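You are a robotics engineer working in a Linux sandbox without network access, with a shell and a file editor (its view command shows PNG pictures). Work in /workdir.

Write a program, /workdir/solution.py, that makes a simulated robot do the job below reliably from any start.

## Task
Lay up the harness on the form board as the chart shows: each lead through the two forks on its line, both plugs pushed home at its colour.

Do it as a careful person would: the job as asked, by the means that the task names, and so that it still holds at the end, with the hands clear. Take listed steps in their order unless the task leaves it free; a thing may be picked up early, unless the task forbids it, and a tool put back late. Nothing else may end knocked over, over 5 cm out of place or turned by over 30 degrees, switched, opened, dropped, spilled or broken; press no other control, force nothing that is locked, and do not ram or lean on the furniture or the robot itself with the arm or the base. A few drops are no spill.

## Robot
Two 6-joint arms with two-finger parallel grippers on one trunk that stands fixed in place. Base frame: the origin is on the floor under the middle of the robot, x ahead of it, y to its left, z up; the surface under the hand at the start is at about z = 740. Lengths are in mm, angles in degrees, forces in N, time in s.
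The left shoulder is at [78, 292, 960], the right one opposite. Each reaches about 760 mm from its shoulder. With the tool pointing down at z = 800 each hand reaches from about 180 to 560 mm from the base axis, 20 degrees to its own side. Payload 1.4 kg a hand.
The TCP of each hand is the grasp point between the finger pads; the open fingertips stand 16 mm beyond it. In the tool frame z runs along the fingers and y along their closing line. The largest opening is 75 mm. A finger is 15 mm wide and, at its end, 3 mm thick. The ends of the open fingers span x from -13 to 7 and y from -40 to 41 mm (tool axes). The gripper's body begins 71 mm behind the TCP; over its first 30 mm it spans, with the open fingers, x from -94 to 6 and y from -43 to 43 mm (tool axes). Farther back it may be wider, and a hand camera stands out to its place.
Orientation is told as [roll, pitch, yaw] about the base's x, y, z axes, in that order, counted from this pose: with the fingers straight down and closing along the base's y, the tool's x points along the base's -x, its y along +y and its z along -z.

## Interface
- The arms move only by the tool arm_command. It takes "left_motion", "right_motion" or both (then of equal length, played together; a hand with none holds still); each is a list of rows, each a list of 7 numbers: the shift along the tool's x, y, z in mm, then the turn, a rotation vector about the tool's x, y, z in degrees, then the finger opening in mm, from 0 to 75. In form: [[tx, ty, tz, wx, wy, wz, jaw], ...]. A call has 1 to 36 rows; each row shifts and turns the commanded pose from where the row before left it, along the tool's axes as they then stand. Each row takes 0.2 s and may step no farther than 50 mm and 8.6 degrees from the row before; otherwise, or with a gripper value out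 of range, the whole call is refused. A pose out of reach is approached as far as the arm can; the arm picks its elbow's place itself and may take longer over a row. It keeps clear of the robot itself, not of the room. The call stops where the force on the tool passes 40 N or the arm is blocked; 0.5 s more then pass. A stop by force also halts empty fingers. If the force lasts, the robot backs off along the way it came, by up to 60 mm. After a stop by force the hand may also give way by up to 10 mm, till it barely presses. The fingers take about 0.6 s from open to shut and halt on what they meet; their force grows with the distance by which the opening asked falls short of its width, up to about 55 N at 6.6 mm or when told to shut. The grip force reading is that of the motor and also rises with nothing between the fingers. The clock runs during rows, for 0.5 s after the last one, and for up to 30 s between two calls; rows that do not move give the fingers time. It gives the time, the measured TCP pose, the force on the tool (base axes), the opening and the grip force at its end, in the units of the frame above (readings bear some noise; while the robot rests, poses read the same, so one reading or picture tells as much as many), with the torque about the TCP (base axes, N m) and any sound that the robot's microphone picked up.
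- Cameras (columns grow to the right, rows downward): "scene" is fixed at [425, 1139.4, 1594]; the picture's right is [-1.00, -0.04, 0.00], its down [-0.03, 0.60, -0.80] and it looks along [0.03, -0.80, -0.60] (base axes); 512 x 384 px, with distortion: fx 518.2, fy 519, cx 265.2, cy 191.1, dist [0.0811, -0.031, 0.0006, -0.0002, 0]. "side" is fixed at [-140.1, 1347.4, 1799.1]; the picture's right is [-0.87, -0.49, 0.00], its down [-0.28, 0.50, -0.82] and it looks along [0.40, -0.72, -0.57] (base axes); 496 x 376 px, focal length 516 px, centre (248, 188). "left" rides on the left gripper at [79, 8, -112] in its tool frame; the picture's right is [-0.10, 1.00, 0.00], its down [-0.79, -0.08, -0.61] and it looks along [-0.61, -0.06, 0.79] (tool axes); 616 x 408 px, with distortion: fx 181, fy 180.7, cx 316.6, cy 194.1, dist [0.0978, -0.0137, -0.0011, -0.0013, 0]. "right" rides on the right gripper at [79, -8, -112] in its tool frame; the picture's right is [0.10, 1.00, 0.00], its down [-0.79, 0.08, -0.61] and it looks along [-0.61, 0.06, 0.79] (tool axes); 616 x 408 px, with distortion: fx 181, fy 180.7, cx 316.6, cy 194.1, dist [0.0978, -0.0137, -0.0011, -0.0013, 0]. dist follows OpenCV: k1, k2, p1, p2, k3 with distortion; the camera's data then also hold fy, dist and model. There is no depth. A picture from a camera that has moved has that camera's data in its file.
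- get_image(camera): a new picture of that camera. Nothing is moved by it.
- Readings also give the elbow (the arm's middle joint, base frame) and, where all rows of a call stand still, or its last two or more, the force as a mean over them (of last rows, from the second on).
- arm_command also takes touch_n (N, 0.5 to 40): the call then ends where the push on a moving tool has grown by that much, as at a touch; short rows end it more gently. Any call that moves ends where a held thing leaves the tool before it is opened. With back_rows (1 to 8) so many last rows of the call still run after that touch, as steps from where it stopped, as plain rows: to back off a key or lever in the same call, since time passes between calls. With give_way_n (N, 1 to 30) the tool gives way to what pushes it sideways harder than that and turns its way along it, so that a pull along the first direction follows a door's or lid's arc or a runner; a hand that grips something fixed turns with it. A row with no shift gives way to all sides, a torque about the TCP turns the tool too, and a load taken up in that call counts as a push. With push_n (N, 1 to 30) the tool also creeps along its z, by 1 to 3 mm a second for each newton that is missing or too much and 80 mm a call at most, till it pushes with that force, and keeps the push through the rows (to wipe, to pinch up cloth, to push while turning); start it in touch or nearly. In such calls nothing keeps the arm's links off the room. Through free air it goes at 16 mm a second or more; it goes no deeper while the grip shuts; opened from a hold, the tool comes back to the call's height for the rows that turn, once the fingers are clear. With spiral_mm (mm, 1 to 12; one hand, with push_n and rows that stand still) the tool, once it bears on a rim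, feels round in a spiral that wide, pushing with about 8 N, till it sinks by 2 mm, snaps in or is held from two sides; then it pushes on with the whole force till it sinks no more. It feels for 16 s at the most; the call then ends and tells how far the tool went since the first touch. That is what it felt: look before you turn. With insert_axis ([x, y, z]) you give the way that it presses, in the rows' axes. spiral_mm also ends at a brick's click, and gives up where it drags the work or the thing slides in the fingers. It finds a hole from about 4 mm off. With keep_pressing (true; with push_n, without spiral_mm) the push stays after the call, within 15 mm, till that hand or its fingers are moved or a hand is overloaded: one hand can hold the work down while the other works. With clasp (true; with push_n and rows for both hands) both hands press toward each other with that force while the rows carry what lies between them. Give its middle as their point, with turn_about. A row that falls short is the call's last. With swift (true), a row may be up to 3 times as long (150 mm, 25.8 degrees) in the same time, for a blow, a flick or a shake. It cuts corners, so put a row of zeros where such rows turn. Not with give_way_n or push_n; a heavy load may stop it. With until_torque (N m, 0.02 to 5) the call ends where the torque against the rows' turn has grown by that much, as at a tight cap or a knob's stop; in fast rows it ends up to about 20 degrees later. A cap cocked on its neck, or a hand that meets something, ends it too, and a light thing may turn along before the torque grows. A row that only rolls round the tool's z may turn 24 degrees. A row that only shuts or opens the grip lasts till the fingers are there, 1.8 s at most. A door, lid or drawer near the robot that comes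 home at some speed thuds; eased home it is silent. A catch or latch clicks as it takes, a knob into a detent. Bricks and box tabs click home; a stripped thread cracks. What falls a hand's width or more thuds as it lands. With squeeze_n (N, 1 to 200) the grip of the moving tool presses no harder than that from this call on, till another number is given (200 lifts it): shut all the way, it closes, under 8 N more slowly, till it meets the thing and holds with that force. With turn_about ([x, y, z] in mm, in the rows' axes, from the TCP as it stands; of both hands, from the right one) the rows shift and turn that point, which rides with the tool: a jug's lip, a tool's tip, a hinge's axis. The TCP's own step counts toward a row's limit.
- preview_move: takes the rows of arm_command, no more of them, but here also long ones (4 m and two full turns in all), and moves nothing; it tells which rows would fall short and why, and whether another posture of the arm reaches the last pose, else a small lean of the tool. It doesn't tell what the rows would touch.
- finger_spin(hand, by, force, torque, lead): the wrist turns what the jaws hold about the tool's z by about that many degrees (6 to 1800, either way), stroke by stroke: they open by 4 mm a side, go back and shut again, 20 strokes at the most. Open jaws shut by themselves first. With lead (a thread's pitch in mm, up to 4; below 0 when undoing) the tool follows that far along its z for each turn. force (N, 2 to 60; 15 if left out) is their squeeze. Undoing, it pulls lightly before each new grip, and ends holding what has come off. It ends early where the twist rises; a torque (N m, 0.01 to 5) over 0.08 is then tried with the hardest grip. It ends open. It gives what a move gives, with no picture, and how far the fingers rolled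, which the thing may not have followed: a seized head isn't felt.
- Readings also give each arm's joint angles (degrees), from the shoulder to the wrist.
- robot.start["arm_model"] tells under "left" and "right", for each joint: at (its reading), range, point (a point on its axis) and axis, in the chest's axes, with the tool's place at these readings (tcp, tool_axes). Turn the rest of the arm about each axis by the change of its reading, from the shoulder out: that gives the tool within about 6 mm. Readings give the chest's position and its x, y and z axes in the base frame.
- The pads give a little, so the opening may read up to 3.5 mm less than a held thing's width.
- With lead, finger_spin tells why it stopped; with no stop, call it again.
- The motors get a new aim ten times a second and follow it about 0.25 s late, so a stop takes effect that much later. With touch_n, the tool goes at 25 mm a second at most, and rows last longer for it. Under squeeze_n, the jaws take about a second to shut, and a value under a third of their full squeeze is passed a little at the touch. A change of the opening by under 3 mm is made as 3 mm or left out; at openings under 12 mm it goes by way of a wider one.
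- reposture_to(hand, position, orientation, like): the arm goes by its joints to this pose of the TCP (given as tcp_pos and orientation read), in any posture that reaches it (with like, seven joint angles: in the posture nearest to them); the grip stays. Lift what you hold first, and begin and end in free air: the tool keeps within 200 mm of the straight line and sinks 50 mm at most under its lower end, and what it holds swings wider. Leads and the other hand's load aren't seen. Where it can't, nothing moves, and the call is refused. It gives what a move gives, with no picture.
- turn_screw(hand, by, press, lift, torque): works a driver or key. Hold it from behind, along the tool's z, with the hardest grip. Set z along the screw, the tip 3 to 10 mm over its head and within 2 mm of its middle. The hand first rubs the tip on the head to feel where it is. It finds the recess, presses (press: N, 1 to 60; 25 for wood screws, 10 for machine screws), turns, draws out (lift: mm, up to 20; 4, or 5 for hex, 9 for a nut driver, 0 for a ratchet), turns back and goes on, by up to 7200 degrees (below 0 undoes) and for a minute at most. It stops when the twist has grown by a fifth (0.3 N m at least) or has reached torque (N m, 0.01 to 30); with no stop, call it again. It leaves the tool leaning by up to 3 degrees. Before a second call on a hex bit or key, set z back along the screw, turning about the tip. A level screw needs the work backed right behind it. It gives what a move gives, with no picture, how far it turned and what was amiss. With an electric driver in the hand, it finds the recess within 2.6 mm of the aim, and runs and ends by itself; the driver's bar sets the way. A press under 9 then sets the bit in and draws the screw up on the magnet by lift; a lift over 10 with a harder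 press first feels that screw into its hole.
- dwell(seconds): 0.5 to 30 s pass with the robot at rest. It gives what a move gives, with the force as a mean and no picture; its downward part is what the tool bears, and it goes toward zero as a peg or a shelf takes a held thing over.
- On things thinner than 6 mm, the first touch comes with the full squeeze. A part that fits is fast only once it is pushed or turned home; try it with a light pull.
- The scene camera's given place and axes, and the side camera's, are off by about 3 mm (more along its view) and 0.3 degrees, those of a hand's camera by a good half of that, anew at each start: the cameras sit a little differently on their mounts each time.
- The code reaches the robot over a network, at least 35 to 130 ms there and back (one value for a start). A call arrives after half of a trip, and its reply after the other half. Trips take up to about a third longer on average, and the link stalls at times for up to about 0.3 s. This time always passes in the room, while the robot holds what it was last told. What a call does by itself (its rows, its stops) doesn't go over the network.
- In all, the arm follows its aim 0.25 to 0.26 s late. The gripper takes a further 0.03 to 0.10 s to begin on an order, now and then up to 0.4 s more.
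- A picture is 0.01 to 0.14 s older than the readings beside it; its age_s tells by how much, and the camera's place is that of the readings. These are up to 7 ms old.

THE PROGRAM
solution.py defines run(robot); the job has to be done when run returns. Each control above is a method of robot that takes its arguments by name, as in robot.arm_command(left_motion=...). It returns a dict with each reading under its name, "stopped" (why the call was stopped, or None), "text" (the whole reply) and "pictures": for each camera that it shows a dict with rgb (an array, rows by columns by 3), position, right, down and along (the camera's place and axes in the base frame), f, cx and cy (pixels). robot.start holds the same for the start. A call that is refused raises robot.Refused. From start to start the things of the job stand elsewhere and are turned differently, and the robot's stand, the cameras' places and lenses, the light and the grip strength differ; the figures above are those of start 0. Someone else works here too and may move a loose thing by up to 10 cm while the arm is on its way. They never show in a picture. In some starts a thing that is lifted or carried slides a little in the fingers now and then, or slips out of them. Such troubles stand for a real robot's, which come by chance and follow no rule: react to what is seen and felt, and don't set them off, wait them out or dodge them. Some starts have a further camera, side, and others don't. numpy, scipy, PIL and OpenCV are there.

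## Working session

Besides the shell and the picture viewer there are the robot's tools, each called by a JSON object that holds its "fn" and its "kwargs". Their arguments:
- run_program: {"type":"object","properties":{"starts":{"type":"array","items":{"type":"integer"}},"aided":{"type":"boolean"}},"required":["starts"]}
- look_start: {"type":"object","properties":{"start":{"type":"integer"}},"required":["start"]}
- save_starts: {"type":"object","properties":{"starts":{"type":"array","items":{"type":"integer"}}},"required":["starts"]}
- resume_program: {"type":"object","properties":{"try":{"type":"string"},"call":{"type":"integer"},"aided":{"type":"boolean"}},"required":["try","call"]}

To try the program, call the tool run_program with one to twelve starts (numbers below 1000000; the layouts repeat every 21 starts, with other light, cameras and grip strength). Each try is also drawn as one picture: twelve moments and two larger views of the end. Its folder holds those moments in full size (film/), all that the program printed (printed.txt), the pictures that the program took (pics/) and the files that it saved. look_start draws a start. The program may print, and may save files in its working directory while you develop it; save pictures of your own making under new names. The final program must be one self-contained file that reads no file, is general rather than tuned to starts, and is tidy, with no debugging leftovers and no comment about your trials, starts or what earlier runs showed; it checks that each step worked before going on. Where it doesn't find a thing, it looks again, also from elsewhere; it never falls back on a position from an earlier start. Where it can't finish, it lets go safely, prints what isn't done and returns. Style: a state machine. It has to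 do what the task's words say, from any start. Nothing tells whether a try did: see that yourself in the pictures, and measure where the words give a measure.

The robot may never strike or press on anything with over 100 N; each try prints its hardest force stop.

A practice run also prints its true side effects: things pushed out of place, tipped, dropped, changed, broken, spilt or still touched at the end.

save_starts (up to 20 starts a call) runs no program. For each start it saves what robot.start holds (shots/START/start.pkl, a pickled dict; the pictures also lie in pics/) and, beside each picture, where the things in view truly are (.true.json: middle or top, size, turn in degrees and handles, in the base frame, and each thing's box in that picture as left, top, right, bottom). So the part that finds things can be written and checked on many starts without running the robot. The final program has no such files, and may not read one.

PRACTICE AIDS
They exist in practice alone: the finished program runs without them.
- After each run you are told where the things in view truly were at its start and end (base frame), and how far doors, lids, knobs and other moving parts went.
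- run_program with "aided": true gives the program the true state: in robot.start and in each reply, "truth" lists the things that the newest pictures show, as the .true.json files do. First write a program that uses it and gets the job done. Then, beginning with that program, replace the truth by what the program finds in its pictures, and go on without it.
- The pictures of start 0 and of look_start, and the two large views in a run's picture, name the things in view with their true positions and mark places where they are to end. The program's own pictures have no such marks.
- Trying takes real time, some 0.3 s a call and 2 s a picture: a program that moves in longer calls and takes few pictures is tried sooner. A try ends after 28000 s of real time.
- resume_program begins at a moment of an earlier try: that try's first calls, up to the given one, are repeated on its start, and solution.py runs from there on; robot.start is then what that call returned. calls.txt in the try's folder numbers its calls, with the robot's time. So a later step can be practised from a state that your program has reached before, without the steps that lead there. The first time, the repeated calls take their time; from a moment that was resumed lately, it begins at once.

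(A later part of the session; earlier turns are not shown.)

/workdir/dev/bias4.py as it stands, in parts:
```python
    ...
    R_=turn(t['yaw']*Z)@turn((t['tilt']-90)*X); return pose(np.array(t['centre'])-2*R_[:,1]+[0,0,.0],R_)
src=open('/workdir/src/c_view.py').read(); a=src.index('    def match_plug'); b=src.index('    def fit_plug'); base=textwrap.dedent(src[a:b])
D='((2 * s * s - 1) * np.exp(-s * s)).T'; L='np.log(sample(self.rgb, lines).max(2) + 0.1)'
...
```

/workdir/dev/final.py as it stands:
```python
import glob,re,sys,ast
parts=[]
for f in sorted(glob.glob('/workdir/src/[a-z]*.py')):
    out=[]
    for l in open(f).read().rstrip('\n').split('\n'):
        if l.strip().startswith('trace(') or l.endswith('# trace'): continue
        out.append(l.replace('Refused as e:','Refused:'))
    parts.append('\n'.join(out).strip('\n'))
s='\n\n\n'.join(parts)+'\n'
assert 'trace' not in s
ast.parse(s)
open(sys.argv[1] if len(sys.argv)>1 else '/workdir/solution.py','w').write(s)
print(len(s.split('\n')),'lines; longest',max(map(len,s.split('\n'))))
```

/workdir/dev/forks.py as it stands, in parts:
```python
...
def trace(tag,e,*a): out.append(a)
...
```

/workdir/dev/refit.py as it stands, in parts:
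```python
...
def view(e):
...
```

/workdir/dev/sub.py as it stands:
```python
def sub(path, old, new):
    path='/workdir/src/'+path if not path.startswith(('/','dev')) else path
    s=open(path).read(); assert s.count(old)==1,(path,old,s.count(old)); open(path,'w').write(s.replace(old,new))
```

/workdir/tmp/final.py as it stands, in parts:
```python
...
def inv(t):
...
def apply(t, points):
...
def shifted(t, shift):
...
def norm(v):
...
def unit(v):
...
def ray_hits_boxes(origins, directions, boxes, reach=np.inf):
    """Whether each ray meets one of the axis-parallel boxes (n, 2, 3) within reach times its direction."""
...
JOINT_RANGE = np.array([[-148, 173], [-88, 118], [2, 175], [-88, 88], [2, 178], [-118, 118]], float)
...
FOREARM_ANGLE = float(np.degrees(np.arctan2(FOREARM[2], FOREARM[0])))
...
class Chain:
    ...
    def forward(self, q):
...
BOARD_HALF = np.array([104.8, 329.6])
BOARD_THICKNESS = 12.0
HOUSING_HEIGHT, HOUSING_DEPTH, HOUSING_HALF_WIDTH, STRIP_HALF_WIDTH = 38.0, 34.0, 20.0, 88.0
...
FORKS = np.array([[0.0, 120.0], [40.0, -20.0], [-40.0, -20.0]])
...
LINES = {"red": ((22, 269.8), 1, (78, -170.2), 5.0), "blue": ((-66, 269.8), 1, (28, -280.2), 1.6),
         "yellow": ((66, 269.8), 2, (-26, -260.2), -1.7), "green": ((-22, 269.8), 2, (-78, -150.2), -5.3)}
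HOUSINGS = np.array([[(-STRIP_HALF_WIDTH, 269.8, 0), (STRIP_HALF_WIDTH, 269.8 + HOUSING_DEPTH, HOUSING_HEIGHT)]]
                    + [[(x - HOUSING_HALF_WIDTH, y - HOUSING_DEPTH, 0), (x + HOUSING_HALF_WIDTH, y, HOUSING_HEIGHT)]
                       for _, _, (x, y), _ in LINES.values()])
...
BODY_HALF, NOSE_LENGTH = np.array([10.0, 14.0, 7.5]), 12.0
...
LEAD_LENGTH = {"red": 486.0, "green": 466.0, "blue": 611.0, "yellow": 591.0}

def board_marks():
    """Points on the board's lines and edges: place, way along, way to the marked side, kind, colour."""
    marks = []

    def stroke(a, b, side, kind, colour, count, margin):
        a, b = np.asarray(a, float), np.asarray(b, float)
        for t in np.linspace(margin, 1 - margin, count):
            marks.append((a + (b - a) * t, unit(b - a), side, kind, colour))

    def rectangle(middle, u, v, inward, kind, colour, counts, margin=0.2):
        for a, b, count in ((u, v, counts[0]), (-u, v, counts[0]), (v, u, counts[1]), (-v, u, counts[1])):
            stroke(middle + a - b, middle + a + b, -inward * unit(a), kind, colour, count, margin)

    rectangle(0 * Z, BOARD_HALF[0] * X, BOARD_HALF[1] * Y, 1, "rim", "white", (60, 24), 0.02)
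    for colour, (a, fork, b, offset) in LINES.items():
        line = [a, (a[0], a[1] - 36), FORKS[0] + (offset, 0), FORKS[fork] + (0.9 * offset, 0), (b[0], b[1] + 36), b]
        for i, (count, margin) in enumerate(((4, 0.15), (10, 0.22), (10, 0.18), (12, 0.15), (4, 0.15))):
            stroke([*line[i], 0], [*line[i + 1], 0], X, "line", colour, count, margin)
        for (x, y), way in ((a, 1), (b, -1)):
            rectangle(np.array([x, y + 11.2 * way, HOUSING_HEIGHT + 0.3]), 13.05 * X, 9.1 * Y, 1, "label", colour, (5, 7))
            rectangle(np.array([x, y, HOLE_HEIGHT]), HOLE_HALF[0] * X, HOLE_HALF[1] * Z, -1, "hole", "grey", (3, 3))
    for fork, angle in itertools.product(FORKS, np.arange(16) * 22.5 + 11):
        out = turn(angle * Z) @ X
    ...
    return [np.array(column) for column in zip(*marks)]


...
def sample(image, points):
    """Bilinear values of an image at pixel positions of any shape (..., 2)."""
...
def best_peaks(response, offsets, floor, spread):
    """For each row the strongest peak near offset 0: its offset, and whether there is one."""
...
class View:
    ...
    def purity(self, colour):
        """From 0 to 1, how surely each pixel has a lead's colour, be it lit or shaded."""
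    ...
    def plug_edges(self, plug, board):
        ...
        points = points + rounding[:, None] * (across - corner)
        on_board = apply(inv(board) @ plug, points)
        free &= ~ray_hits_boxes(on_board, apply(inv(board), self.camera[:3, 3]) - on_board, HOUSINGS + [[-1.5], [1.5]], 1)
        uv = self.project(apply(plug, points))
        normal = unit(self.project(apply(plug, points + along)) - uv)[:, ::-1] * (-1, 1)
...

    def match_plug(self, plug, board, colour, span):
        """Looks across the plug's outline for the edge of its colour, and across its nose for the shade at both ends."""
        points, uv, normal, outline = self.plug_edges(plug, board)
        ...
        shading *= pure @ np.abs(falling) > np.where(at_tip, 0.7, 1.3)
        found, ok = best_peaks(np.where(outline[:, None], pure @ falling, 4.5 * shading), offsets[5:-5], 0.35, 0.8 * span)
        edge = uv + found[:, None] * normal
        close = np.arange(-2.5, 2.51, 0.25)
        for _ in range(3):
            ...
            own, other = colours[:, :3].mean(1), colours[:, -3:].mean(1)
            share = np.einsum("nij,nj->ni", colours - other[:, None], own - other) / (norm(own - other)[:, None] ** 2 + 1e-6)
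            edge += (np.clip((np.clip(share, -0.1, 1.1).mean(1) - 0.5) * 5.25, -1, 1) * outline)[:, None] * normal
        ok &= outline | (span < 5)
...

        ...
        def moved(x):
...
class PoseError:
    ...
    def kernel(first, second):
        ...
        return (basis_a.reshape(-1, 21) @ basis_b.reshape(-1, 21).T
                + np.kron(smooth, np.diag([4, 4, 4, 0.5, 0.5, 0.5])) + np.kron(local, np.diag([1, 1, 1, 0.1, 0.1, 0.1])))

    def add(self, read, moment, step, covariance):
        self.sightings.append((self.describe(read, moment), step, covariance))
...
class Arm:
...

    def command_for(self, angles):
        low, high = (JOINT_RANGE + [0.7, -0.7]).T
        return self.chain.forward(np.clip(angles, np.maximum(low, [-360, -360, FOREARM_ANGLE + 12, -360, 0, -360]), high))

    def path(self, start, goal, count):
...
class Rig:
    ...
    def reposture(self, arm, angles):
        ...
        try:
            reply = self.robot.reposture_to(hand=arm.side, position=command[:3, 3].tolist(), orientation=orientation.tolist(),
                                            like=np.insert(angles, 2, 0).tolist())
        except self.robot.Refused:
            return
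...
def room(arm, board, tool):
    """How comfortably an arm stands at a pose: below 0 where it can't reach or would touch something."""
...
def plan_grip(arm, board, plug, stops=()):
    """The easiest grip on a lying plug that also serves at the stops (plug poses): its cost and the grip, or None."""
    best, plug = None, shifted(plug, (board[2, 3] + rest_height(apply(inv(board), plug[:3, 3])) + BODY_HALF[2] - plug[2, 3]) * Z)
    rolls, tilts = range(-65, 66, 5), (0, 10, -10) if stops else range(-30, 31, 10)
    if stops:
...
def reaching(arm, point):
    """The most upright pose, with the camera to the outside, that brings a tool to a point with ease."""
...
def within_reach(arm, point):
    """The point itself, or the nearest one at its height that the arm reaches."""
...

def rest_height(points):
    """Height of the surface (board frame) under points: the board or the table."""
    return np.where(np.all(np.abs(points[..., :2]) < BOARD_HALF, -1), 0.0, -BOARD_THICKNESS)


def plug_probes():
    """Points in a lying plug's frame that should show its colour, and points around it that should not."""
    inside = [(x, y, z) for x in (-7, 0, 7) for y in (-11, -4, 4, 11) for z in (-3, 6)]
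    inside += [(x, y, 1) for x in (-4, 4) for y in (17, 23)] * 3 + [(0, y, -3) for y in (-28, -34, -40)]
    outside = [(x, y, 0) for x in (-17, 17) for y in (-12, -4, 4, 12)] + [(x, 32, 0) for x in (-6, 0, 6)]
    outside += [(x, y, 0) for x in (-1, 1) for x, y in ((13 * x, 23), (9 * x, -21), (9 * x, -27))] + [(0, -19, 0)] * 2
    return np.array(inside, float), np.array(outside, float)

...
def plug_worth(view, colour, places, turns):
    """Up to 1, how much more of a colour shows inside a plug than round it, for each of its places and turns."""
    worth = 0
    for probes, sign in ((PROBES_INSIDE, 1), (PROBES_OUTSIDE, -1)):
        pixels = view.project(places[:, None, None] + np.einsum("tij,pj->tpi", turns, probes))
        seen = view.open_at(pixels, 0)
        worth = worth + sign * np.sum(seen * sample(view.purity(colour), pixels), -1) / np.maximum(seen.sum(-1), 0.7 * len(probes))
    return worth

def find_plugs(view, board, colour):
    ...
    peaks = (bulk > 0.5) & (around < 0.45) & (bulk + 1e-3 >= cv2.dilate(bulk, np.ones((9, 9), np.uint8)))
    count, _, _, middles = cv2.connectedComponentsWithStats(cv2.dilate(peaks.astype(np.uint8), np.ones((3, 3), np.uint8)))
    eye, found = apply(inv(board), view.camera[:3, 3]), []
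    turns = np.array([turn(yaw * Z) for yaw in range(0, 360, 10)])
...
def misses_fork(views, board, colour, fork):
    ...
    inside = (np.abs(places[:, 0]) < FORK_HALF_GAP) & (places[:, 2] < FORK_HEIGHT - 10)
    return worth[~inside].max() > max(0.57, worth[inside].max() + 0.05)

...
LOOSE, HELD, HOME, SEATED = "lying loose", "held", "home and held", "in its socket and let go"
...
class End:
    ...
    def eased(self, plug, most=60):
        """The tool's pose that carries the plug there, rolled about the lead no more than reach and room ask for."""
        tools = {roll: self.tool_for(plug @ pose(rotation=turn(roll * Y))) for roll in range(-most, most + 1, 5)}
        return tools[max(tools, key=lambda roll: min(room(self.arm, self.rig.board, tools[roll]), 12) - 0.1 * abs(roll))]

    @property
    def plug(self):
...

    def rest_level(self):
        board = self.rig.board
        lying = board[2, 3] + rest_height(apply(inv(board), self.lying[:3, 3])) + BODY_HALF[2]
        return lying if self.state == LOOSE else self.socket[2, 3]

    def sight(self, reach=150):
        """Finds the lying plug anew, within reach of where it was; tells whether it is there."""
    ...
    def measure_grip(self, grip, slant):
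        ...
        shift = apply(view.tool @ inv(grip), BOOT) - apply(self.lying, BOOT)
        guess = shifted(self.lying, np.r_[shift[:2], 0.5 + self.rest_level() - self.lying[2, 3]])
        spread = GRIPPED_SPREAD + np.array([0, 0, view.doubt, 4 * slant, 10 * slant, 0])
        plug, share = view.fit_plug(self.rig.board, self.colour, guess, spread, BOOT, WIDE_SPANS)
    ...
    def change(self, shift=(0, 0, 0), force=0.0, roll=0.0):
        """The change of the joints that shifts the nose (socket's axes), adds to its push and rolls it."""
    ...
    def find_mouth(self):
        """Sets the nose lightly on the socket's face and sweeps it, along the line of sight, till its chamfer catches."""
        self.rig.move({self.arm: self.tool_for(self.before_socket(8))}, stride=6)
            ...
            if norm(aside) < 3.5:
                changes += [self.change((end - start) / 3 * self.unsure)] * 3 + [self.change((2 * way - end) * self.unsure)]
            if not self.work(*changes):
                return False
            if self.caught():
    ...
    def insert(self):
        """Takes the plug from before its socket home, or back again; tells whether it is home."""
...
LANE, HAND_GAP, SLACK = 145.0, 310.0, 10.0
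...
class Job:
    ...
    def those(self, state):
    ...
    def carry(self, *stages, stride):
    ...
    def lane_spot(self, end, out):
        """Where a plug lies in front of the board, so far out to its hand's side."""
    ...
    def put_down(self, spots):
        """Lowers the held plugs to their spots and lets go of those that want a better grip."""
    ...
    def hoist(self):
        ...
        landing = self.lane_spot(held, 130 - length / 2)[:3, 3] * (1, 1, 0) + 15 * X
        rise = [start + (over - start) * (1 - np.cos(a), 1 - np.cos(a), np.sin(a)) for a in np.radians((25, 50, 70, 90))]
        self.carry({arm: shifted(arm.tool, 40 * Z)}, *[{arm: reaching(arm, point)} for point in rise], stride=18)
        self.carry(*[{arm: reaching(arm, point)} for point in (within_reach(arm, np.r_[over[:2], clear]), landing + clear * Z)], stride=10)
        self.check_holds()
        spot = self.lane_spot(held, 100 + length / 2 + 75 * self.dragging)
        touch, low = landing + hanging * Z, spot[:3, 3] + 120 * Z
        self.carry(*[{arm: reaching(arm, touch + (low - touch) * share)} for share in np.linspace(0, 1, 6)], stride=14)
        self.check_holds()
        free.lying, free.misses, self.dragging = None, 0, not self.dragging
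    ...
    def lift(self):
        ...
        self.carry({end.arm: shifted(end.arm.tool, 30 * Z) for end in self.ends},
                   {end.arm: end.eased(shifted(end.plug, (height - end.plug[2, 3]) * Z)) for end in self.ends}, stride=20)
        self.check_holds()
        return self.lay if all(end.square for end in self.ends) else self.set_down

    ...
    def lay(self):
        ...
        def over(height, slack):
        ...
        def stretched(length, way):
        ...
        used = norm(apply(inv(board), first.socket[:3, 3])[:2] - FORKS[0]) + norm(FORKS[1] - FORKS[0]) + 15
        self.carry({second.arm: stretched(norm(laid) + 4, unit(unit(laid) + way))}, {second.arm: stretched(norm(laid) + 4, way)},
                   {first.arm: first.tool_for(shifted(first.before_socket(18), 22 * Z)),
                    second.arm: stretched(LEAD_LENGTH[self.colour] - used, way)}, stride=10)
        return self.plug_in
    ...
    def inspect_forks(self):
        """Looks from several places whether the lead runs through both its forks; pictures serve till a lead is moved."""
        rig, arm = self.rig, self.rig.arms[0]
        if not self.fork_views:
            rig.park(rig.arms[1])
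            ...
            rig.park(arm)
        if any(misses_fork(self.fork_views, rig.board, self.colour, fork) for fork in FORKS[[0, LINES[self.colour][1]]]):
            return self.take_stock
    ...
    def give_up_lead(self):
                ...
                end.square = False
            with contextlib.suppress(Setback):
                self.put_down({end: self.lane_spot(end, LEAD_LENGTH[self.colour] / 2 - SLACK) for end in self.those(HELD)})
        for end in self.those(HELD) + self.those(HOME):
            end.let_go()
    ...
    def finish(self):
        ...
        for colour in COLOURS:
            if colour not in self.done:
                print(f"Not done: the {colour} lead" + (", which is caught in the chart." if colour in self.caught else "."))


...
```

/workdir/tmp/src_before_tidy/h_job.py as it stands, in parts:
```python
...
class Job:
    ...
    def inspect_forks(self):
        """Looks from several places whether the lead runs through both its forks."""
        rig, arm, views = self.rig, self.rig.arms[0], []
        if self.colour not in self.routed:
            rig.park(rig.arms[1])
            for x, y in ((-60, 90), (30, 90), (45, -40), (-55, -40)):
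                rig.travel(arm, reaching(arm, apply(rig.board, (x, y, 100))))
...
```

```bash
cd /workdir; python3 - <<'EOF'
exec(open('/workdir/dev/sub.py').read())
sub('b_board.py','''            rectangle(np.array([x, y + 11.2 * way, HOUSING_HEIGHT + 0.3]), 13.05 * X, 9.1 * Y, 1, "label", colour, (5, 7))
''','''            label = np.array([x, y + 11.2 * way, HOUSING_HEIGHT + 0.3])
            rectangle(label, 13.05 * X, 9.1 * Y, 1, "label", colour, (5, 7))
''')
sub('c_view.py','''        on_board = apply(inv(board) @ plug, points)
        free &= ~ray_hits_boxes(on_board, apply(inv(board), self.camera[:3, 3]) - on_board, HOUSINGS + [[-1.5], [1.5]], 1)
''','''        on_board, camera = apply(inv(board) @ plug, points), apply(inv(board), self.camera[:3, 3])
        free &= ~ray_hits_boxes(on_board, camera - on_board, HOUSINGS + [[-1.5], [1.5]], 1)
''')
sub('c_view.py','''"""Looks across the plug's outline for the edge of its colour, and across its nose for the shade at both ends."""''',
'''"""Looks across the plug's outline for its colour's edge, and across its nose for the shade at both ends."""''')
sub('c_view.py','''        found, ok = best_peaks(np.where(outline[:, None], pure @ falling, 4.5 * shading), offsets[5:-5], 0.35, 0.8 * span)
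''','''        response = np.where(outline[:, None], pure @ falling, 4.5 * shading)
        found, ok = best_peaks(response, offsets[5:-5], 0.35, 0.8 * span)
''')
sub('c_view.py','''            share = np.einsum("nij,nj->ni", colours - other[:, None], own - other) / (norm(own - other)[:, None] ** 2 + 1e-6)
''','''            contrast = own - other
            share = np.einsum("nij,nj->ni", colours - other[:, None], contrast) / (norm(contrast)[:, None] ** 2 + 1e-6)
''')
sub('d_arm.py','''                + np.kron(smooth, np.diag([4, 4, 4, 0.5, 0.5, 0.5])) + np.kron(local, np.diag([1, 1, 1, 0.1, 0.1, 0.1])))
''','''                + np.kron(smooth, np.diag([4, 4, 4, 0.5, 0.5, 0.5]))
                + np.kron(local, np.diag([1, 1, 1, 0.1, 0.1, 0.1])))
''')
sub('d_arm.py','''        return self.chain.forward(np.clip(angles, np.maximum(low, [-360, -360, FOREARM_ANGLE + 12, -360, 0, -360]), high))
''','''        low[2] = FOREARM_ANGLE + 12
        return self.chain.forward(np.clip(angles, low, high))
''')
sub('d_arm.py','''    def command_for(self, angles):
''','''    def command_for(self, angles):
        """The pose to command for joint angles, kept inside their ranges and short of a straight elbow."""
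''')
sub('d_arm.py','''            reply = self.robot.reposture_to(hand=arm.side, position=command[:3, 3].tolist(), orientation=orientation.tolist(),
                                            like=np.insert(angles, 2, 0).tolist())
''','''            reply = self.robot.reposture_to(hand=arm.side, position=command[:3, 3].tolist(),
                                            orientation=orientation.tolist(), like=np.insert(angles, 2, 0).tolist())
''')
sub('e_plan.py','''    best, plug = None, shifted(plug, (board[2, 3] + rest_height(apply(inv(board), plug[:3, 3])) + BODY_HALF[2] - plug[2, 3]) * Z)
''','''    best, plug = None, shifted(plug, (lying_level(board, plug) - plug[2, 3]) * Z)
''')
sub('f_find.py','''def rest_height(points):
    """Height of the surface (board frame) under points: the board or the table."""
    return np.where(np.all(np.abs(points[..., :2]) < BOARD_HALF, -1), 0.0, -BOARD_THICKNESS)


''','')
sub('b_board.py','''def board_marks():
''','''def rest_height(points):
    """Height of the surface (board frame) under points: the board or the table."""
    return np.where(np.all(np.abs(points[..., :2]) < BOARD_HALF, -1), 0.0, -BOARD_THICKNESS)


def lying_level(board, plug):
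    """The height (base frame) of a plug's middle when it lies on what is under it."""
    return board[2, 3] + rest_height(apply(inv(board), plug[:3, 3])) + BODY_HALF[2]


def board_marks():
''')
sub('g_end.py','''    def rest_level(self):
        board = self.rig.board
        lying = board[2, 3] + rest_height(apply(inv(board), self.lying[:3, 3])) + BODY_HALF[2]
        return lying if self.state == LOOSE else self.socket[2, 3]

''','')
sub('g_end.py','''        guess = shifted(self.lying, np.r_[shift[:2], 0.5 + self.rest_level() - self.lying[2, 3]])
''','''        level = lying_level(self.rig.board, self.lying) if self.state == LOOSE else self.socket[2, 3]
        guess = shifted(self.lying, np.r_[shift[:2], 0.5 + level - self.lying[2, 3]])
''')
sub('f_find.py','''        worth = worth + sign * np.sum(seen * sample(view.purity(colour), pixels), -1) / np.maximum(seen.sum(-1), 0.7 * len(probes))
''','''        coloured = np.sum(seen * sample(view.purity(colour), pixels), -1)
        worth = worth + sign * coloured / np.maximum(seen.sum(-1), 0.7 * len(probes))
''')
sub('f_find.py','''    count, _, _, middles = cv2.connectedComponentsWithStats(cv2.dilate(peaks.astype(np.uint8), np.ones((3, 3), np.uint8)))
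''','''    peaks = cv2.dilate(peaks.astype(np.uint8), np.ones((3, 3), np.uint8))
    count, _, _, middles = cv2.connectedComponentsWithStats(peaks)
''')
sub('f_find.py','''    worth = 0
    for side in (-1, 1):
        points = apply(board, np.r_[fork, 0] + places[:, None, None] + side * ways[:, None] * np.arange(0, 16, 4.0)[:, None])
''','''    stretches, worth = ways[:, None] * np.arange(0, 16, 4.0)[:, None], 0
    for side in (-1, 1):
        points = apply(board, np.r_[fork, 0] + places[:, None, None] + side * stretches)
''')
sub('g_end.py','''        return tools[max(tools, key=lambda roll: min(room(self.arm, self.rig.board, tools[roll]), 12) - 0.1 * abs(roll))]
''','''        ease = {roll: min(room(self.arm, self.rig.board, tool), 12) - 0.1 * abs(roll) for roll, tool in tools.items()}
        return tools[max(ease, key=ease.get)]
''')
sub('g_end.py','''"""Sets the nose lightly on the socket's face and sweeps it, along the line of sight, till its chamfer catches."""''',
'''"""Sets the nose lightly on the socket's face and sweeps it along the line of sight till it catches."""''')
sub('g_end.py','''                changes += [self.change((end - start) / 3 * self.unsure)] * 3 + [self.change((2 * way - end) * self.unsure)]
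''','''                changes += [self.change((end - start) / 3 * self.unsure)] * 3
                changes.append(self.change((2 * way - end) * self.unsure))
''')
sub('h_job.py','''        rise = [start + (over - start) * (1 - np.cos(a), 1 - np.cos(a), np.sin(a)) for a in np.radians((25, 50, 70, 90))]
        self.carry({arm: shifted(arm.tool, 40 * Z)}, *[{arm: reaching(arm, point)} for point in rise], stride=18)
        trace("hang", held)
        self.carry(*[{arm: reaching(arm, point)} for point in (within_reach(arm, np.r_[over[:2], clear]), landing + clear * Z)], stride=10)
''','''
        def through(points):
            return [{arm: reaching(arm, point)} for point in points]

        arc = [(1 - np.cos(a), 1 - np.cos(a), np.sin(a)) for a in np.radians((25, 50, 70, 90))]
        self.carry({arm: shifted(arm.tool, 40 * Z)}, *through(start + (over - start) * arc), stride=18)
        trace("hang", held)
        self.carry(*through([within_reach(arm, np.r_[over[:2], clear]), landing + clear * Z]), stride=10)
''')
sub('h_job.py','''        touch, low = landing + hanging * Z, spot[:3, 3] + 120 * Z
        self.carry(*[{arm: reaching(arm, touch + (low - touch) * share)} for share in np.linspace(0, 1, 6)], stride=14)
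''','''        self.carry(*through(np.linspace(landing + hanging * Z, spot[:3, 3] + 120 * Z, 6)), stride=14)
''')
sub('h_job.py','''                   {end.arm: end.eased(shifted(end.plug, (height - end.plug[2, 3]) * Z)) for end in self.ends}, stride=20)
''','''                   {end.arm: end.eased(shifted(end.plug, (height - end.plug[2, 3]) * Z)) for end in self.ends},
                   stride=20)
''')
sub('h_job.py','''        self.carry({second.arm: stretched(norm(laid) + 4, unit(unit(laid) + way))}, {second.arm: stretched(norm(laid) + 4, way)},
''','''        self.carry({second.arm: stretched(norm(laid) + 4, unit(unit(laid) + way))},
                   {second.arm: stretched(norm(laid) + 4, way)},
''')
sub('h_job.py','''"""Looks from several places whether the lead runs through both its forks; pictures serve till a lead is moved."""
        rig, arm = self.rig, self.rig.arms[0]
''','''"""Looks from several places whether the lead runs through both its forks.

        The same pictures serve for all leads as long as none has been handled since."""
        rig, arm, forks = self.rig, self.rig.arms[0], FORKS[[0, LINES[self.colour][1]]]
''')
sub('h_job.py','for fork in FORKS[[0, LINES[self.colour][1]]]):','for fork in forks):')
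sub('h_job.py','''            with contextlib.suppress(Setback):
                self.put_down({end: self.lane_spot(end, LEAD_LENGTH[self.colour] / 2 - SLACK) for end in self.those(HELD)})
''','''            spots = {end: self.lane_spot(end, LEAD_LENGTH[self.colour] / 2 - SLACK) for end in self.those(HELD)}
            with contextlib.suppress(Setback):
                self.put_down(spots)
''')
sub('h_job.py','''            if colour not in self.done:
                print(f"Not done: the {colour} lead" + (", which is caught in the chart." if colour in self.caught else "."))
''','''            if colour in self.caught:
                print(f"Not done: the {colour} lead, which is caught in the chart.")
            elif colour not in self.done:
                print(f"Not done: the {colour} lead.")
''')
EOF
python3 dev/final.py tmp/final.py; python3 dev/unused.py tmp/final.py; python3 - <<'EOF'
import numpy as np
exec(open('/workdir/tmp/final.py').read())
print(FOREARM_ANGLE, (JOINT_RANGE+[.7,-.7]).T)
EOF
bash dev/mk.sh dev/main.py
```

```text
1708 lines; longest 120
unused const _
unused const _
unused const _
unused def run
longest functions [(40, 'pick'), (32, 'find_plugs'), (31, 'plug_edges'), (31, 'follow_leads'), (28, 'place'), (28, 'match_board'), (27, 'pick'), (27, 'lay')]
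13.76078511179124 [[-147.3  -87.3    2.7  -87.3    2.7 -117.3]
 [ 172.3  117.3  174.3   87.3  177.3  117.3]]
```

{"fn": "run_program", "kwargs": {"starts": [105,110,114,122], "aided": true}}

```text
start 105: the program ran to its end; ended at 639 s after 459 calls; force stops 0; side effects: none; picture: runs/049_start105/film.png
truly, at the start (base frame, mm): red lead middle [383.0, 181.0, 743.0]; red plug middle [416.0, 424.0, 747.0], turned -8.0 degrees; red plug middle [350.0, -61.0, 747.0], turned 172.0 degrees; blue lead middle [689.0, -54.0, 743.0]; blue plug middle [744.0, 248.0, 747.0], turned -9.0 degrees; blue plug middle [648.0, -358.0, 747.0], turned 170.0 degrees; yellow lead middle [694.0, 65.0, 743.0]; yellow plug middle [698.0, 355.0, 747.0], turned -10.0 degrees; yellow plug middle [715.0, -224.0, 747.0], turned 167.0 degrees; green lead middle [379.0, -75.0, 743.0]; green plug middle [396.0, 160.0, 747.0], turned -4.0 degrees; green plug middle [361.0, -309.0, 747.0], turned 176.0 degrees
truly, at the end (base frame, mm): red lead middle [561.0, 90.0, 763.0]; red plug middle [552.0, 308.0, 771.0], turned 0.0 degrees; red plug middle [607.0, -108.0, 772.0], turned -178.0 degrees; blue lead middle [538.0, 53.0, 762.0]; blue plug middle [464.0, 308.0, 772.0], turned -1.0 degrees; blue plug middle [558.0, -218.0, 773.0], turned -179.0 degrees; yellow lead middle [512.0, 70.0, 764.0]; yellow plug middle [596.0, 308.0, 772.0], turned -1.0 degrees; yellow plug middle [504.0, -198.0, 773.0], turned 180.0 degrees; green lead middle [503.0, 90.0, 760.0]; green plug middle [508.0, 308.0, 772.0], turned 0.0 degrees; green plug middle [452.0, -88.0, 772.0], turned -180.0 degrees
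 rA 0 rB -0 gA 0 gB -0 bA 0 bB -0 yA 0 yB -0
calls 459 time 639 states 65
real 1462

start 110: the program ran to its end; ended at 674 s after 455 calls; force stops 0; side effects: none; picture: runs/049_start110/film.png
truly, at the start (base frame, mm): red lead middle [374.0, 105.0, 743.0]; red plug middle [384.0, 350.0, 747.0], turned -2.0 degrees; red plug middle [364.0, -140.0, 747.0], turned 178.0 degrees; blue lead middle [718.0, -138.0, 743.0]; blue plug middle [738.0, 169.0, 747.0], turned 0.0 degrees; blue plug middle [699.0, -444.0, 747.0], turned 176.0 degrees; yellow lead middle [737.0, 90.0, 744.0]; yellow plug middle [721.0, 381.0, 747.0], turned -4.0 degrees; yellow plug middle [740.0, -194.0, 747.0], turned 156.0 degrees; green lead middle [373.0, -281.0, 743.0]; green plug middle [390.0, -47.0, 747.0], turned -4.0 degrees; green plug middle [356.0, -516.0, 747.0], turned 176.0 degrees
truly, at the end (base frame, mm): red lead middle [543.0, -54.0, 760.0]; red plug middle [552.0, 158.0, 772.0], turned 1.0 degrees; red plug middle [608.0, -258.0, 773.0], turned -180.0 degrees; blue lead middle [535.0, -100.0, 764.0]; blue plug middle [464.0, 158.0, 772.0], turned 0.0 degrees; blue plug middle [558.0, -368.0, 773.0], turned -180.0 degrees; yellow lead middle [510.0, -80.0, 762.0]; yellow plug middle [596.0, 158.0, 772.0], turned 1.0 degrees; yellow plug middle [504.0, -348.0, 772.0], turned 180.0 degrees; green lead middle [503.0, -60.0, 761.0]; green plug middle [508.0, 158.0, 772.0], turned 0.0 degrees; green plug middle [452.0, -238.0, 772.0], turned -180.0 degrees
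 rA 0 rB -0 gA 0 gB -0 bA 0 bB -0 yA 0 yB -0
calls 455 time 673 states 68
real 1554

start 114: the program ran to its end; ended at 556 s after 417 calls; force stops 0; side effects: none; picture: runs/049_start114/film.png
truly, at the start (base frame, mm): red lead middle [365.0, 224.0, 743.0]; red plug middle [378.0, 469.0, 747.0], turned -3.0 degrees; red plug middle [352.0, -20.0, 747.0], turned 177.0 degrees; blue lead middle [649.0, -125.0, 743.0]; blue plug middle [667.0, 182.0, 747.0], turned -3.0 degrees; blue plug middle [632.0, -432.0, 747.0], turned 177.0 degrees; yellow lead middle [707.0, 115.0, 743.0]; yellow plug middle [698.0, 412.0, 747.0], turned 2.0 degrees; yellow plug middle [716.0, -182.0, 747.0], turned -178.0 degrees; green lead middle [373.0, -90.0, 743.0]; green plug middle [390.0, 145.0, 747.0], turned -4.0 degrees; green plug middle [357.0, -325.0, 747.0], turned 176.0 degrees
truly, at the end (base frame, mm): red lead middle [544.0, 45.0, 760.0]; red plug middle [552.0, 258.0, 772.0], turned 0.0 degrees; red plug middle [608.0, -158.0, 772.0], turned 180.0 degrees; blue lead middle [536.0, 1.0, 762.0]; blue plug middle [464.0, 258.0, 772.0], turned 0.0 degrees; blue plug middle [558.0, -268.0, 773.0], turned -179.0 degrees; yellow lead middle [511.0, 20.0, 764.0]; yellow plug middle [596.0, 258.0, 772.0], turned 0.0 degrees; yellow plug middle [504.0, -248.0, 772.0], turned 180.0 degrees; green lead middle [503.0, 40.0, 761.0]; green plug middle [508.0, 258.0, 772.0], turned 0.0 degrees; green plug middle [452.0, -138.0, 772.0], turned -180.0 degrees
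 rA 0 rB -0 gA 0 gB -0 bA 0 bB -0 yA 0 yB -0
calls 417 time 556 states 65
real 1311

start 122: the program ran to its end; ended at 682 s after 446 calls; force stops 0; side effects: none; picture: runs/049_start122/film.png
truly, at the start (base frame, mm): red lead middle [353.0, 167.0, 743.0]; red plug middle [357.0, 412.0, 747.0], turned -1.0 degrees; red plug middle [349.0, -78.0, 747.0], turned 179.0 degrees; blue lead middle [757.0, -38.0, 743.0]; blue plug middle [795.0, 267.0, 747.0], turned -7.0 degrees; blue plug middle [719.0, -343.0, 747.0], turned 173.0 degrees; yellow lead middle [705.0, 202.0, 743.0]; yellow plug middle [696.0, 499.0, 747.0], turned 2.0 degrees; yellow plug middle [714.0, -95.0, 747.0], turned -178.0 degrees; green lead middle [391.0, -127.0, 743.0]; green plug middle [386.0, 109.0, 747.0], turned 1.0 degrees; green plug middle [396.0, -362.0, 747.0], turned -179.0 degrees
truly, at the end (base frame, mm): red lead middle [543.0, 96.0, 760.0]; red plug middle [552.0, 308.0, 772.0], turned 0.0 degrees; blue lead middle [535.0, 50.0, 763.0]; blue plug middle [464.0, 308.0, 772.0], turned 0.0 degrees; yellow lead middle [502.0, 50.0, 763.0]; yellow plug middle [596.0, 308.0, 772.0], turned -1.0 degrees; green lead middle [507.0, 100.0, 762.0]; green plug middle [508.0, 308.0, 772.0], turned 0.0 degrees; green plug middle [452.0, -88.0, 772.0], turned -180.0 degrees
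 rA 0 rB -416 gA 0 gB -0 bA 0 bB -0 yA 0 yB -0
calls 446 time 682 states 65
real 1520
```

View /workdir/runs/049_start122/film.png

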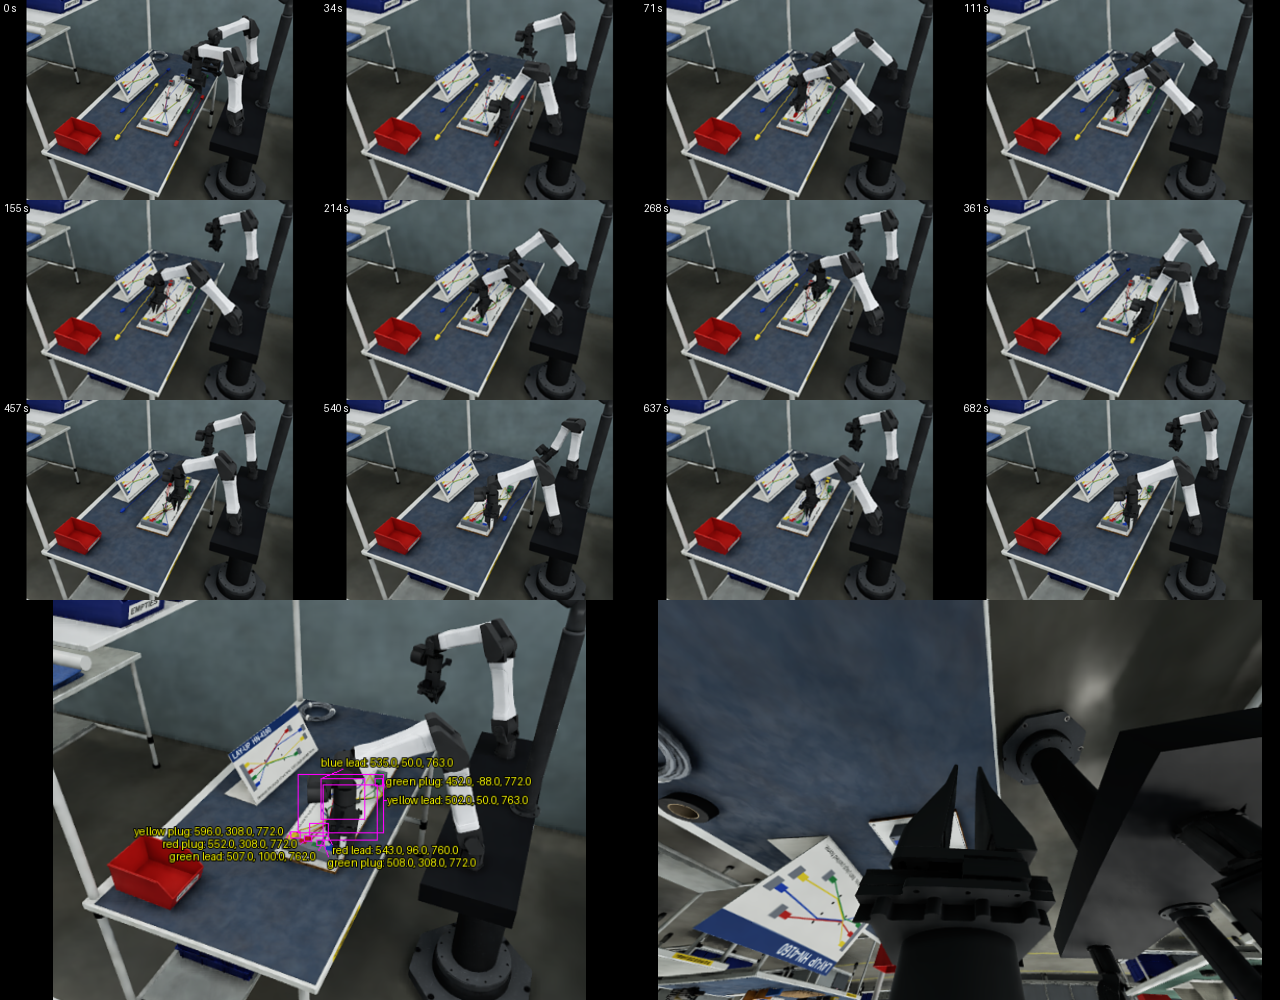

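```bash
cd /workdir; for r in runs/049_*; do echo $r; tail -3 $r/trace.txt | head -2 | cut -c1-700; grep -c seated $r/trace.txt; grep STATE $r/trace.txt | awk '{printf "%s ", $3}'; echo; grep '#' $r/trace.txt | cut -c1-200; done
```

```text
runs/049_start105
 rA 0 rB -0 gA 0 gB -0 bA 0 bB -0 yA 0 yB -0
 g 0.69@-6,6 0.40@0,46  g 0.80@6,2 0.59@20,22  r 0.80@2,6 0.46@0,58  r 0.96@0,4 0.65@-12,2  b 0.75@0,2 0.40@38,74  b 1.00@10,6 0.90@12,2  y 0.77@4,4 0.49@12,2  y 1.00@-10,2 0.99@-12,2  g 0.29@-2,42 0.40@2,78  g 0.83@4,2 0.58@12,14  r 0.49@2,16 0.45@4,62  r 0.84@-4,2 0.66@-12,2  b 0.39@2,4 0.40@34,68  b 1.00@10,6 0.89@12,4  y 0.77@4,4 0.49@12,2  y 1.00@-10,2 0.99@-12,2
16
find_the_board calibrate survey next_lead locate pick lift lay plug_in plug_in release inspect_plugs inspect_forks next_lead locate pick lift lay plug_in plug_in release inspect_plugs inspect_forks next_lead locate pick lift set_down pick pick lift lay plug_in plug_in release inspect_plugs inspect_forks next_lead locate pick lift set_down pick pick lift lay plug_in plug_in release inspect_plugs inspect_forks next_lead inspect_plugs inspect_forks next_lead inspect_plugs inspect_forks next_lead inspect_plugs inspect_forks next_lead inspect_plugs inspect_forks next_lead finish 
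   # 174 stopped in row 8 (left hand): the arm was blocked; the commanded pose is now the measured one [] snap
   # 192 stopped in row 6 (right hand): the arm was blocked; the commanded pose is now the measured one [] snap
   # 296 stopped in row 7 (right hand): the arm was blocked; the commanded pose is now the measured one [] None
   # 299 stopped in row 8 (right hand): the arm was blocked; the commanded pose is now the measured one [] snap
   # 396 stopped in row 8 (left hand): the arm was blocked; the commanded pose is now the measured one [] snap
   # 418 stopped in row 9 (right hand): the arm was blocked; the commanded pose is now the measured one [] snap
runs/049_start110
 rA 0 rB -0 gA 0 gB -0 bA 0 bB -0 yA 0 yB -0
 r 0.70@-4,2 0.40@-14,76  r 1.00@-6,2 0.81@-12,2  g 0.71@-6,8 0.40@-2,66  g 0.89@4,2 0.52@12,10  y 0.79@4,2 0.55@-40,68  y 1.00@-6,4 0.93@-12,2  b 0.72@0,10 0.40@32,60  b 0.99@10,8 0.94@12,2  r 0.25@-4,2 0.40@-14,78  r 0.99@-8,2 0.80@-12,2  g 0.30@-4,40 0.40@-2,68  g 0.88@4,2 0.57@12,12  y 0.52@0,2 0.53@-38,64  y 1.00@-6,4 0.94@-12,2  b 0.72@0,10 0.40@32,60  b 0.99@10,8 0.94@12,2
16
find_the_board calibrate survey next_lead locate pick pick lift lay plug_in plug_in release inspect_plugs inspect_forks next_lead locate pick lift lay plug_in plug_in release inspect_plugs inspect_forks next_lead locate pick hoist locate pick pick lift lay plug_in plug_in release inspect_plugs inspect_forks next_lead locate pick pick locate pick hoist locate pick lift lay plug_in plug_in release inspect_plugs inspect_forks next_lead inspect_plugs inspect_forks next_lead inspect_plugs inspect_forks next_lead inspect_plugs inspect_forks next_lead inspect_plugs inspect_forks next_lead finish 
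   # 62 stopped in row 8 (left hand): the arm was blocked; the commanded pose is now the measured one [] snap
   # 80 stopped in row 7 (right hand): the arm was blocked; the commanded pose is now the measured one [] snap
   # 257 stopped in row 6 (left hand): the arm was blocked; the commanded pose is now the measured one [] snap
   # 414 stopped in row 7 (right hand): the arm was blocked; the commanded pose is now the measured one [] snap
runs/049_start114
 rA 0 rB -0 gA 0 gB -0 bA 0 bB -0 yA 0 yB -0
 r 0.71@-4,2 0.40@-4,78  r 1.00@-6,2 0.70@-12,2  g 0.77@-6,10 0.46@-12,2  g 0.73@4,2 0.44@12,10  b 0.71@4,12 0.37@32,60  b 1.00@8,6 0.87@12,4  y 0.76@4,8 0.56@12,2  y 1.00@-6,8 0.94@-12,2  r 0.21@0,2 0.38@-6,72  r 0.90@-6,2 0.63@-12,2  g 0.35@-8,6 0.40@4,74  g 0.81@4,2 0.51@12,10  b 0.38@2,6 0.38@40,74  b 0.99@8,6 0.85@12,4  y 0.76@4,8 0.56@12,2  y 1.00@-6,8 0.94@-12,2
16
find_the_board calibrate survey next_lead locate pick lift lay plug_in plug_in release inspect_plugs inspect_forks next_lead locate pick pick lift lay plug_in plug_in release inspect_plugs inspect_forks next_lead locate pick lift set_down pick lift lay plug_in plug_in release inspect_plugs inspect_forks next_lead locate pick pick lift set_down pick lift lay plug_in plug_in release inspect_plugs inspect_forks next_lead inspect_plugs inspect_forks next_lead inspect_plugs inspect_forks next_lead inspect_plugs inspect_forks next_lead inspect_plugs inspect_forks next_lead finish 
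   # 65 stopped in row 7 (left hand): the arm was blocked; the commanded pose is now the measured one [] snap
   # 80 stopped in row 7 (right hand): the arm was blocked; the commanded pose is now the measured one [] snap
   # 258 stopped in row 7 (right hand): the arm was blocked; the commanded pose is now the measured one [] snap
   # 358 stopped in row 6 (left hand): the arm was blocked; the commanded pose is now the measured one [] snap
runs/049_start122
 rA 0 rB -416 gA 0 gB -0 bA 0 bB -0 yA 0 yB -0
 r 0.75@-4,2 0.40@-8,46  r 1.00@-6,4 0.64@-12,2  g 0.67@6,4 0.43@4,66  g 1.00@6,10 0.61@12,4  y 0.80@4,14 0.69@12,2  y 1.00@-2,6 0.50@-8,48  b 0.71@0,6 0.40@36,76  b 0.99@8,4 0.83@12,2  r 0.46@-8,18 0.40@-10,60  r 0.85@-8,2 0.62@-12,2  g 0.30@6,10 0.36@2,74  g 0.78@6,8 0.49@12,2  y 0.69@8,10 0.50@12,4  y 1.00@-2,4 0.52@-8,46  b 0.71@0,6 0.40@36,76  b 0.99@8,4 0.83@12,2
16
find_the_board calibrate survey next_lead locate pick lift lay plug_in plug_in release inspect_plugs inspect_forks next_lead locate pick lift lay plug_in plug_in release inspect_plugs inspect_forks next_lead locate pick hoist locate pick lift lay plug_in plug_in release inspect_plugs inspect_forks next_lead locate pick pick pick hoist locate pick lift lay plug_in plug_in release inspect_plugs inspect_forks next_lead inspect_plugs inspect_forks next_lead inspect_plugs inspect_forks next_lead inspect_plugs inspect_forks next_lead inspect_plugs inspect_forks next_lead finish 
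   # 101 stopped in row 8 (right hand): the arm was blocked; the commanded pose is now the measured one [] snap
   # 268 stopped in row 8 (left hand): the arm was blocked; the commanded pose is now the measured one [] snap
   # 404 stopped in row 7 (right hand): the arm was blocked; the commanded pose is now the measured one [] snap
```

```bash
cd /workdir; tail -45 runs/049_start122/trace.txt | cut -c1-170 | head -42; cat dev/calls.py; python3 dev/calls.py 049_start122 left 432 446
```

```text
426 fork  b 0.99@8,4 0.83@12,2
426 STATE  next_lead blue
426 STATE  inspect_plugs red
427 ~ left sag [ 0.   0.1 -0.3  0.2  0.   0.1]
428 seated rA (189, 210) 1.00  err [ 0.   0.6 -0. ] y1 p0 -0.7
429 ~ right sag [-0.1 -0.  -0.1  0.1  0.1  0. ]
430 seated rB (146, 163) 0.83  err [ 0.4 -1.4  0. ] y-1 p1 -0.2
430 STATE  inspect_forks red
430 fork  r 0.46@-8,18 0.40@-10,60
430 fork  r 0.85@-8,2 0.62@-12,2
430 STATE  next_lead red
430 STATE  inspect_plugs green
431 ~ left sag [ 0.   0.2 -0.2  0.2  0.1  0.1]
432 seated gA (183, 212) 1.00  err [-0.2  0.4 -0. ] y0 p0 -0.6
433 ~ right sag [-0.1  0.1 -0.4  0.3  0.1 -0. ]
434 seated gB (137, 155) 0.80  err [-0.2 -0.5 -0. ] y-0 p0 -0.2
434 STATE  inspect_forks green
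434 fork  g 0.30@6,10 0.36@2,74
434 fork  g 0.78@6,8 0.49@12,2
434 STATE  next_lead green
434 STATE  inspect_plugs yellow
435 ~ left sag [ 0.   0.1 -0.2  0.2  0.1 -0. ]
436 seated yA (186, 210) 1.00  err [-0.2  0.1 -0. ] y-0 p1 -0.0
437 ~ right sag [-0.1  0.2 -0.3  0.3 -0.  -0.1]
438 seated yB (148, 162) 0.90  err [-0.  -0.6  0. ] y-1 p-0 -0.3
438 STATE  inspect_forks yellow
438 fork  y 0.69@8,10 0.50@12,4
438 fork  y 1.00@-2,4 0.52@-8,46
438 STATE  next_lead yellow
438 STATE  inspect_plugs blue
439 ~ left sag [ 0.   0.1 -0.2  0.1  0.  -0.1]
440 seated bA (183, 214) 1.00  err [ 0.1  0.1 -0. ] y-0 p1 -0.3
441 ~ right sag [-0.1  0.   0.1 -0.2  0.   0. ]
442 moving  [-1.  -1.1  0.5]
443 seated bB (142, 164) 0.96  err [ 0.7 -0.3  0. ] y1 p1 -0.1
443 STATE  inspect_forks blue
443 fork  b 0.71@0,6 0.40@36,76
443 fork  b 0.99@8,4 0.83@12,2
443 STATE  next_lead blue
443 STATE  finish blue
444 ~ left sag [-0.1  0.1 -0.4  0.3 -0.1 -0.2]
445 ~ right sag [ 0.1  0.  -0.   0.   0.   0.2]
import pickle,sys,numpy as np
np.set_printoptions(precision=1,suppress=True,linewidth=200)
L=pickle.load(open(f'/workdir/runs/{sys.argv[1]}/log.pkl','rb')); side=sys.argv[2]
for n in range(int(sys.argv[3]),int(sys.argv[4])+1):
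    name,kw,r=L[n-1]
    if 'time' not in r: continue
    m=kw.get(side+'_motion')
    print(n,name,len(m) if m else kw.get('camera',''),'t',r['time'],'p',np.array(r[side+'_tcp_pos']),'o',np.array(r[side+'_orientation']),'q',np.delete(r[side+'_joint angles'],2),'F',np.array(r[side+'_contact_force']),'w',r[side+'_gripper_width'],(r['stopped'] or '')[:60])
    if len(sys.argv)>5 and m and str(n) in sys.argv[5:]: print(np.array(m))
433 arm_command  t 663.8 p [510. 284. 829.] o [  1.4  -1.  -91.9] q [  7.3  44.9  76.6  57.1  89.1 -84.6] F [ 0.6  0.3 -0.1] w 15.7 
435 arm_command 7 t 666.7 p [592.9 284.7 827.6] o [ 15.9  -0.5 -91.8] q [  6.6  51.2  67.7  45.1  90.8 -85.2] F [-0.1 -0.7  0.3] w 15.7 
437 arm_command  t 669.2 p [592.8 284.8 827.3] o [ 15.9  -0.5 -91.8] q [  6.6  51.3  67.8  45.1  90.8 -85.2] F [ 0.  -0.5  0.5] w 15.7 
439 arm_command 8 t 672.3 p [463.8 284.6 826.2] o [  0.7  -0.8 -91.9] q [  8.1  35.9  92.9  50.4  89.3 -83.8] F [-0.9 -0.5  0.4] w 15.7 
441 arm_command  t 674.5 p [463.6 284.5 825.8] o [  0.7  -0.8 -91.9] q [  8.1  36.   92.9  50.4  89.2 -83.9] F [-0.2  0.2 -0.2] w 15.7 
444 arm_command 10 t 678.2 p [367.2 483.7 931.7] o [  1.2   0.6 -77.1] q [ -23.8   16.    97.5   65.3   90.4 -100.9] F [-1.2  0.1 -0.6] w 15.7 
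445 arm_command  t 681.5 p [367.3 483.9 932. ] o [  1.3   0.6 -77.1] q [ -23.8   15.9   97.4   65.3   90.4 -100.9] F [ 0.3 -0.7 -1.1] w 15.7 
```

```bash
cd /workdir; python3 - <<'EOF'
exec(open('/workdir/dev/sub.py').read())
sub('f_find.py','max(0.57, worth[inside].max() + 0.05)','max(0.62, worth[inside].max() + 0.05)')
EOF
python3 dev/final.py; python3 dev/unused.py solution.py; python3 -m py_compile solution.py; grep -n "truth\|open(\|pickle\|import" solution.py; grep -n "#" solution.py | cut -c1-140; cp solution.py tmp/final_v1.py
```

```text
1708 lines; longest 120
unused const _
unused const _
unused const _
unused def run
longest functions [(40, 'pick'), (32, 'find_plugs'), (31, 'plug_edges'), (31, 'follow_leads'), (28, 'place'), (28, 'match_board'), (27, 'pick'), (27, 'lay')]
14:import contextlib
15:import itertools
17:import cv2
18:import numpy as np
19:from scipy.spatial.transform import Rotation
21:# ---------------------------------------------------------------- poses (4 x 4, mm and degrees)
82:# ---------------------------------------------------------------- the arms' kinematics
145:# ---------------------------------------------------------------- the form board and the plugs
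146:# Board frame: origin in the middle of the board's top, y along it towards the socket strip.
154:# For each line: its socket in the strip, its second fork, its single socket, and its offset in the forks.
161:# Plug frame: origin in the middle of the body, y towards the nose, z through the broad face.
165:# The body, the nose up to its chamfer, and the boot.
168:# Half the length, y and z of the dark line at the nose's root and of the edge of its dark tip.
170:# From the middle of one plug's body to the other's.
215:# ---------------------------------------------------------------- pictures
268:        # For a hand's picture: the tool's read and true pose, the time, and the doubt (mm) about its height.
316:    # ---- the board
386:    # ---- plugs
486:# ---------------------------------------------------------------- the arms
490:# Where fingertips() puts the tips when a camera sits exactly on its mount.
492:# N m for a radian, and the share of a joint's give that its motor doesn't read.
495:# How far friction lets each joint trail its command, in degrees.
790:# ---------------------------------------------------------------- grips, reach and clearance
900:# ---------------------------------------------------------------- finding the board and the plugs
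1097:# ---------------------------------------------------------------- handling one plug
1100:# How far a plug may be off its guess, along and about its own axes.
1104:# How deep the nose is when it has reached the latch, and the widest gap that shows beside a plug that is home.
1358:# ---------------------------------------------------------------- the job, as a state machine
1360:# How far before the board's middle a lead is laid out, how far apart the hands keep, and the slack between them.
1390:    # ---- helpers
1428:    # ---- states
```

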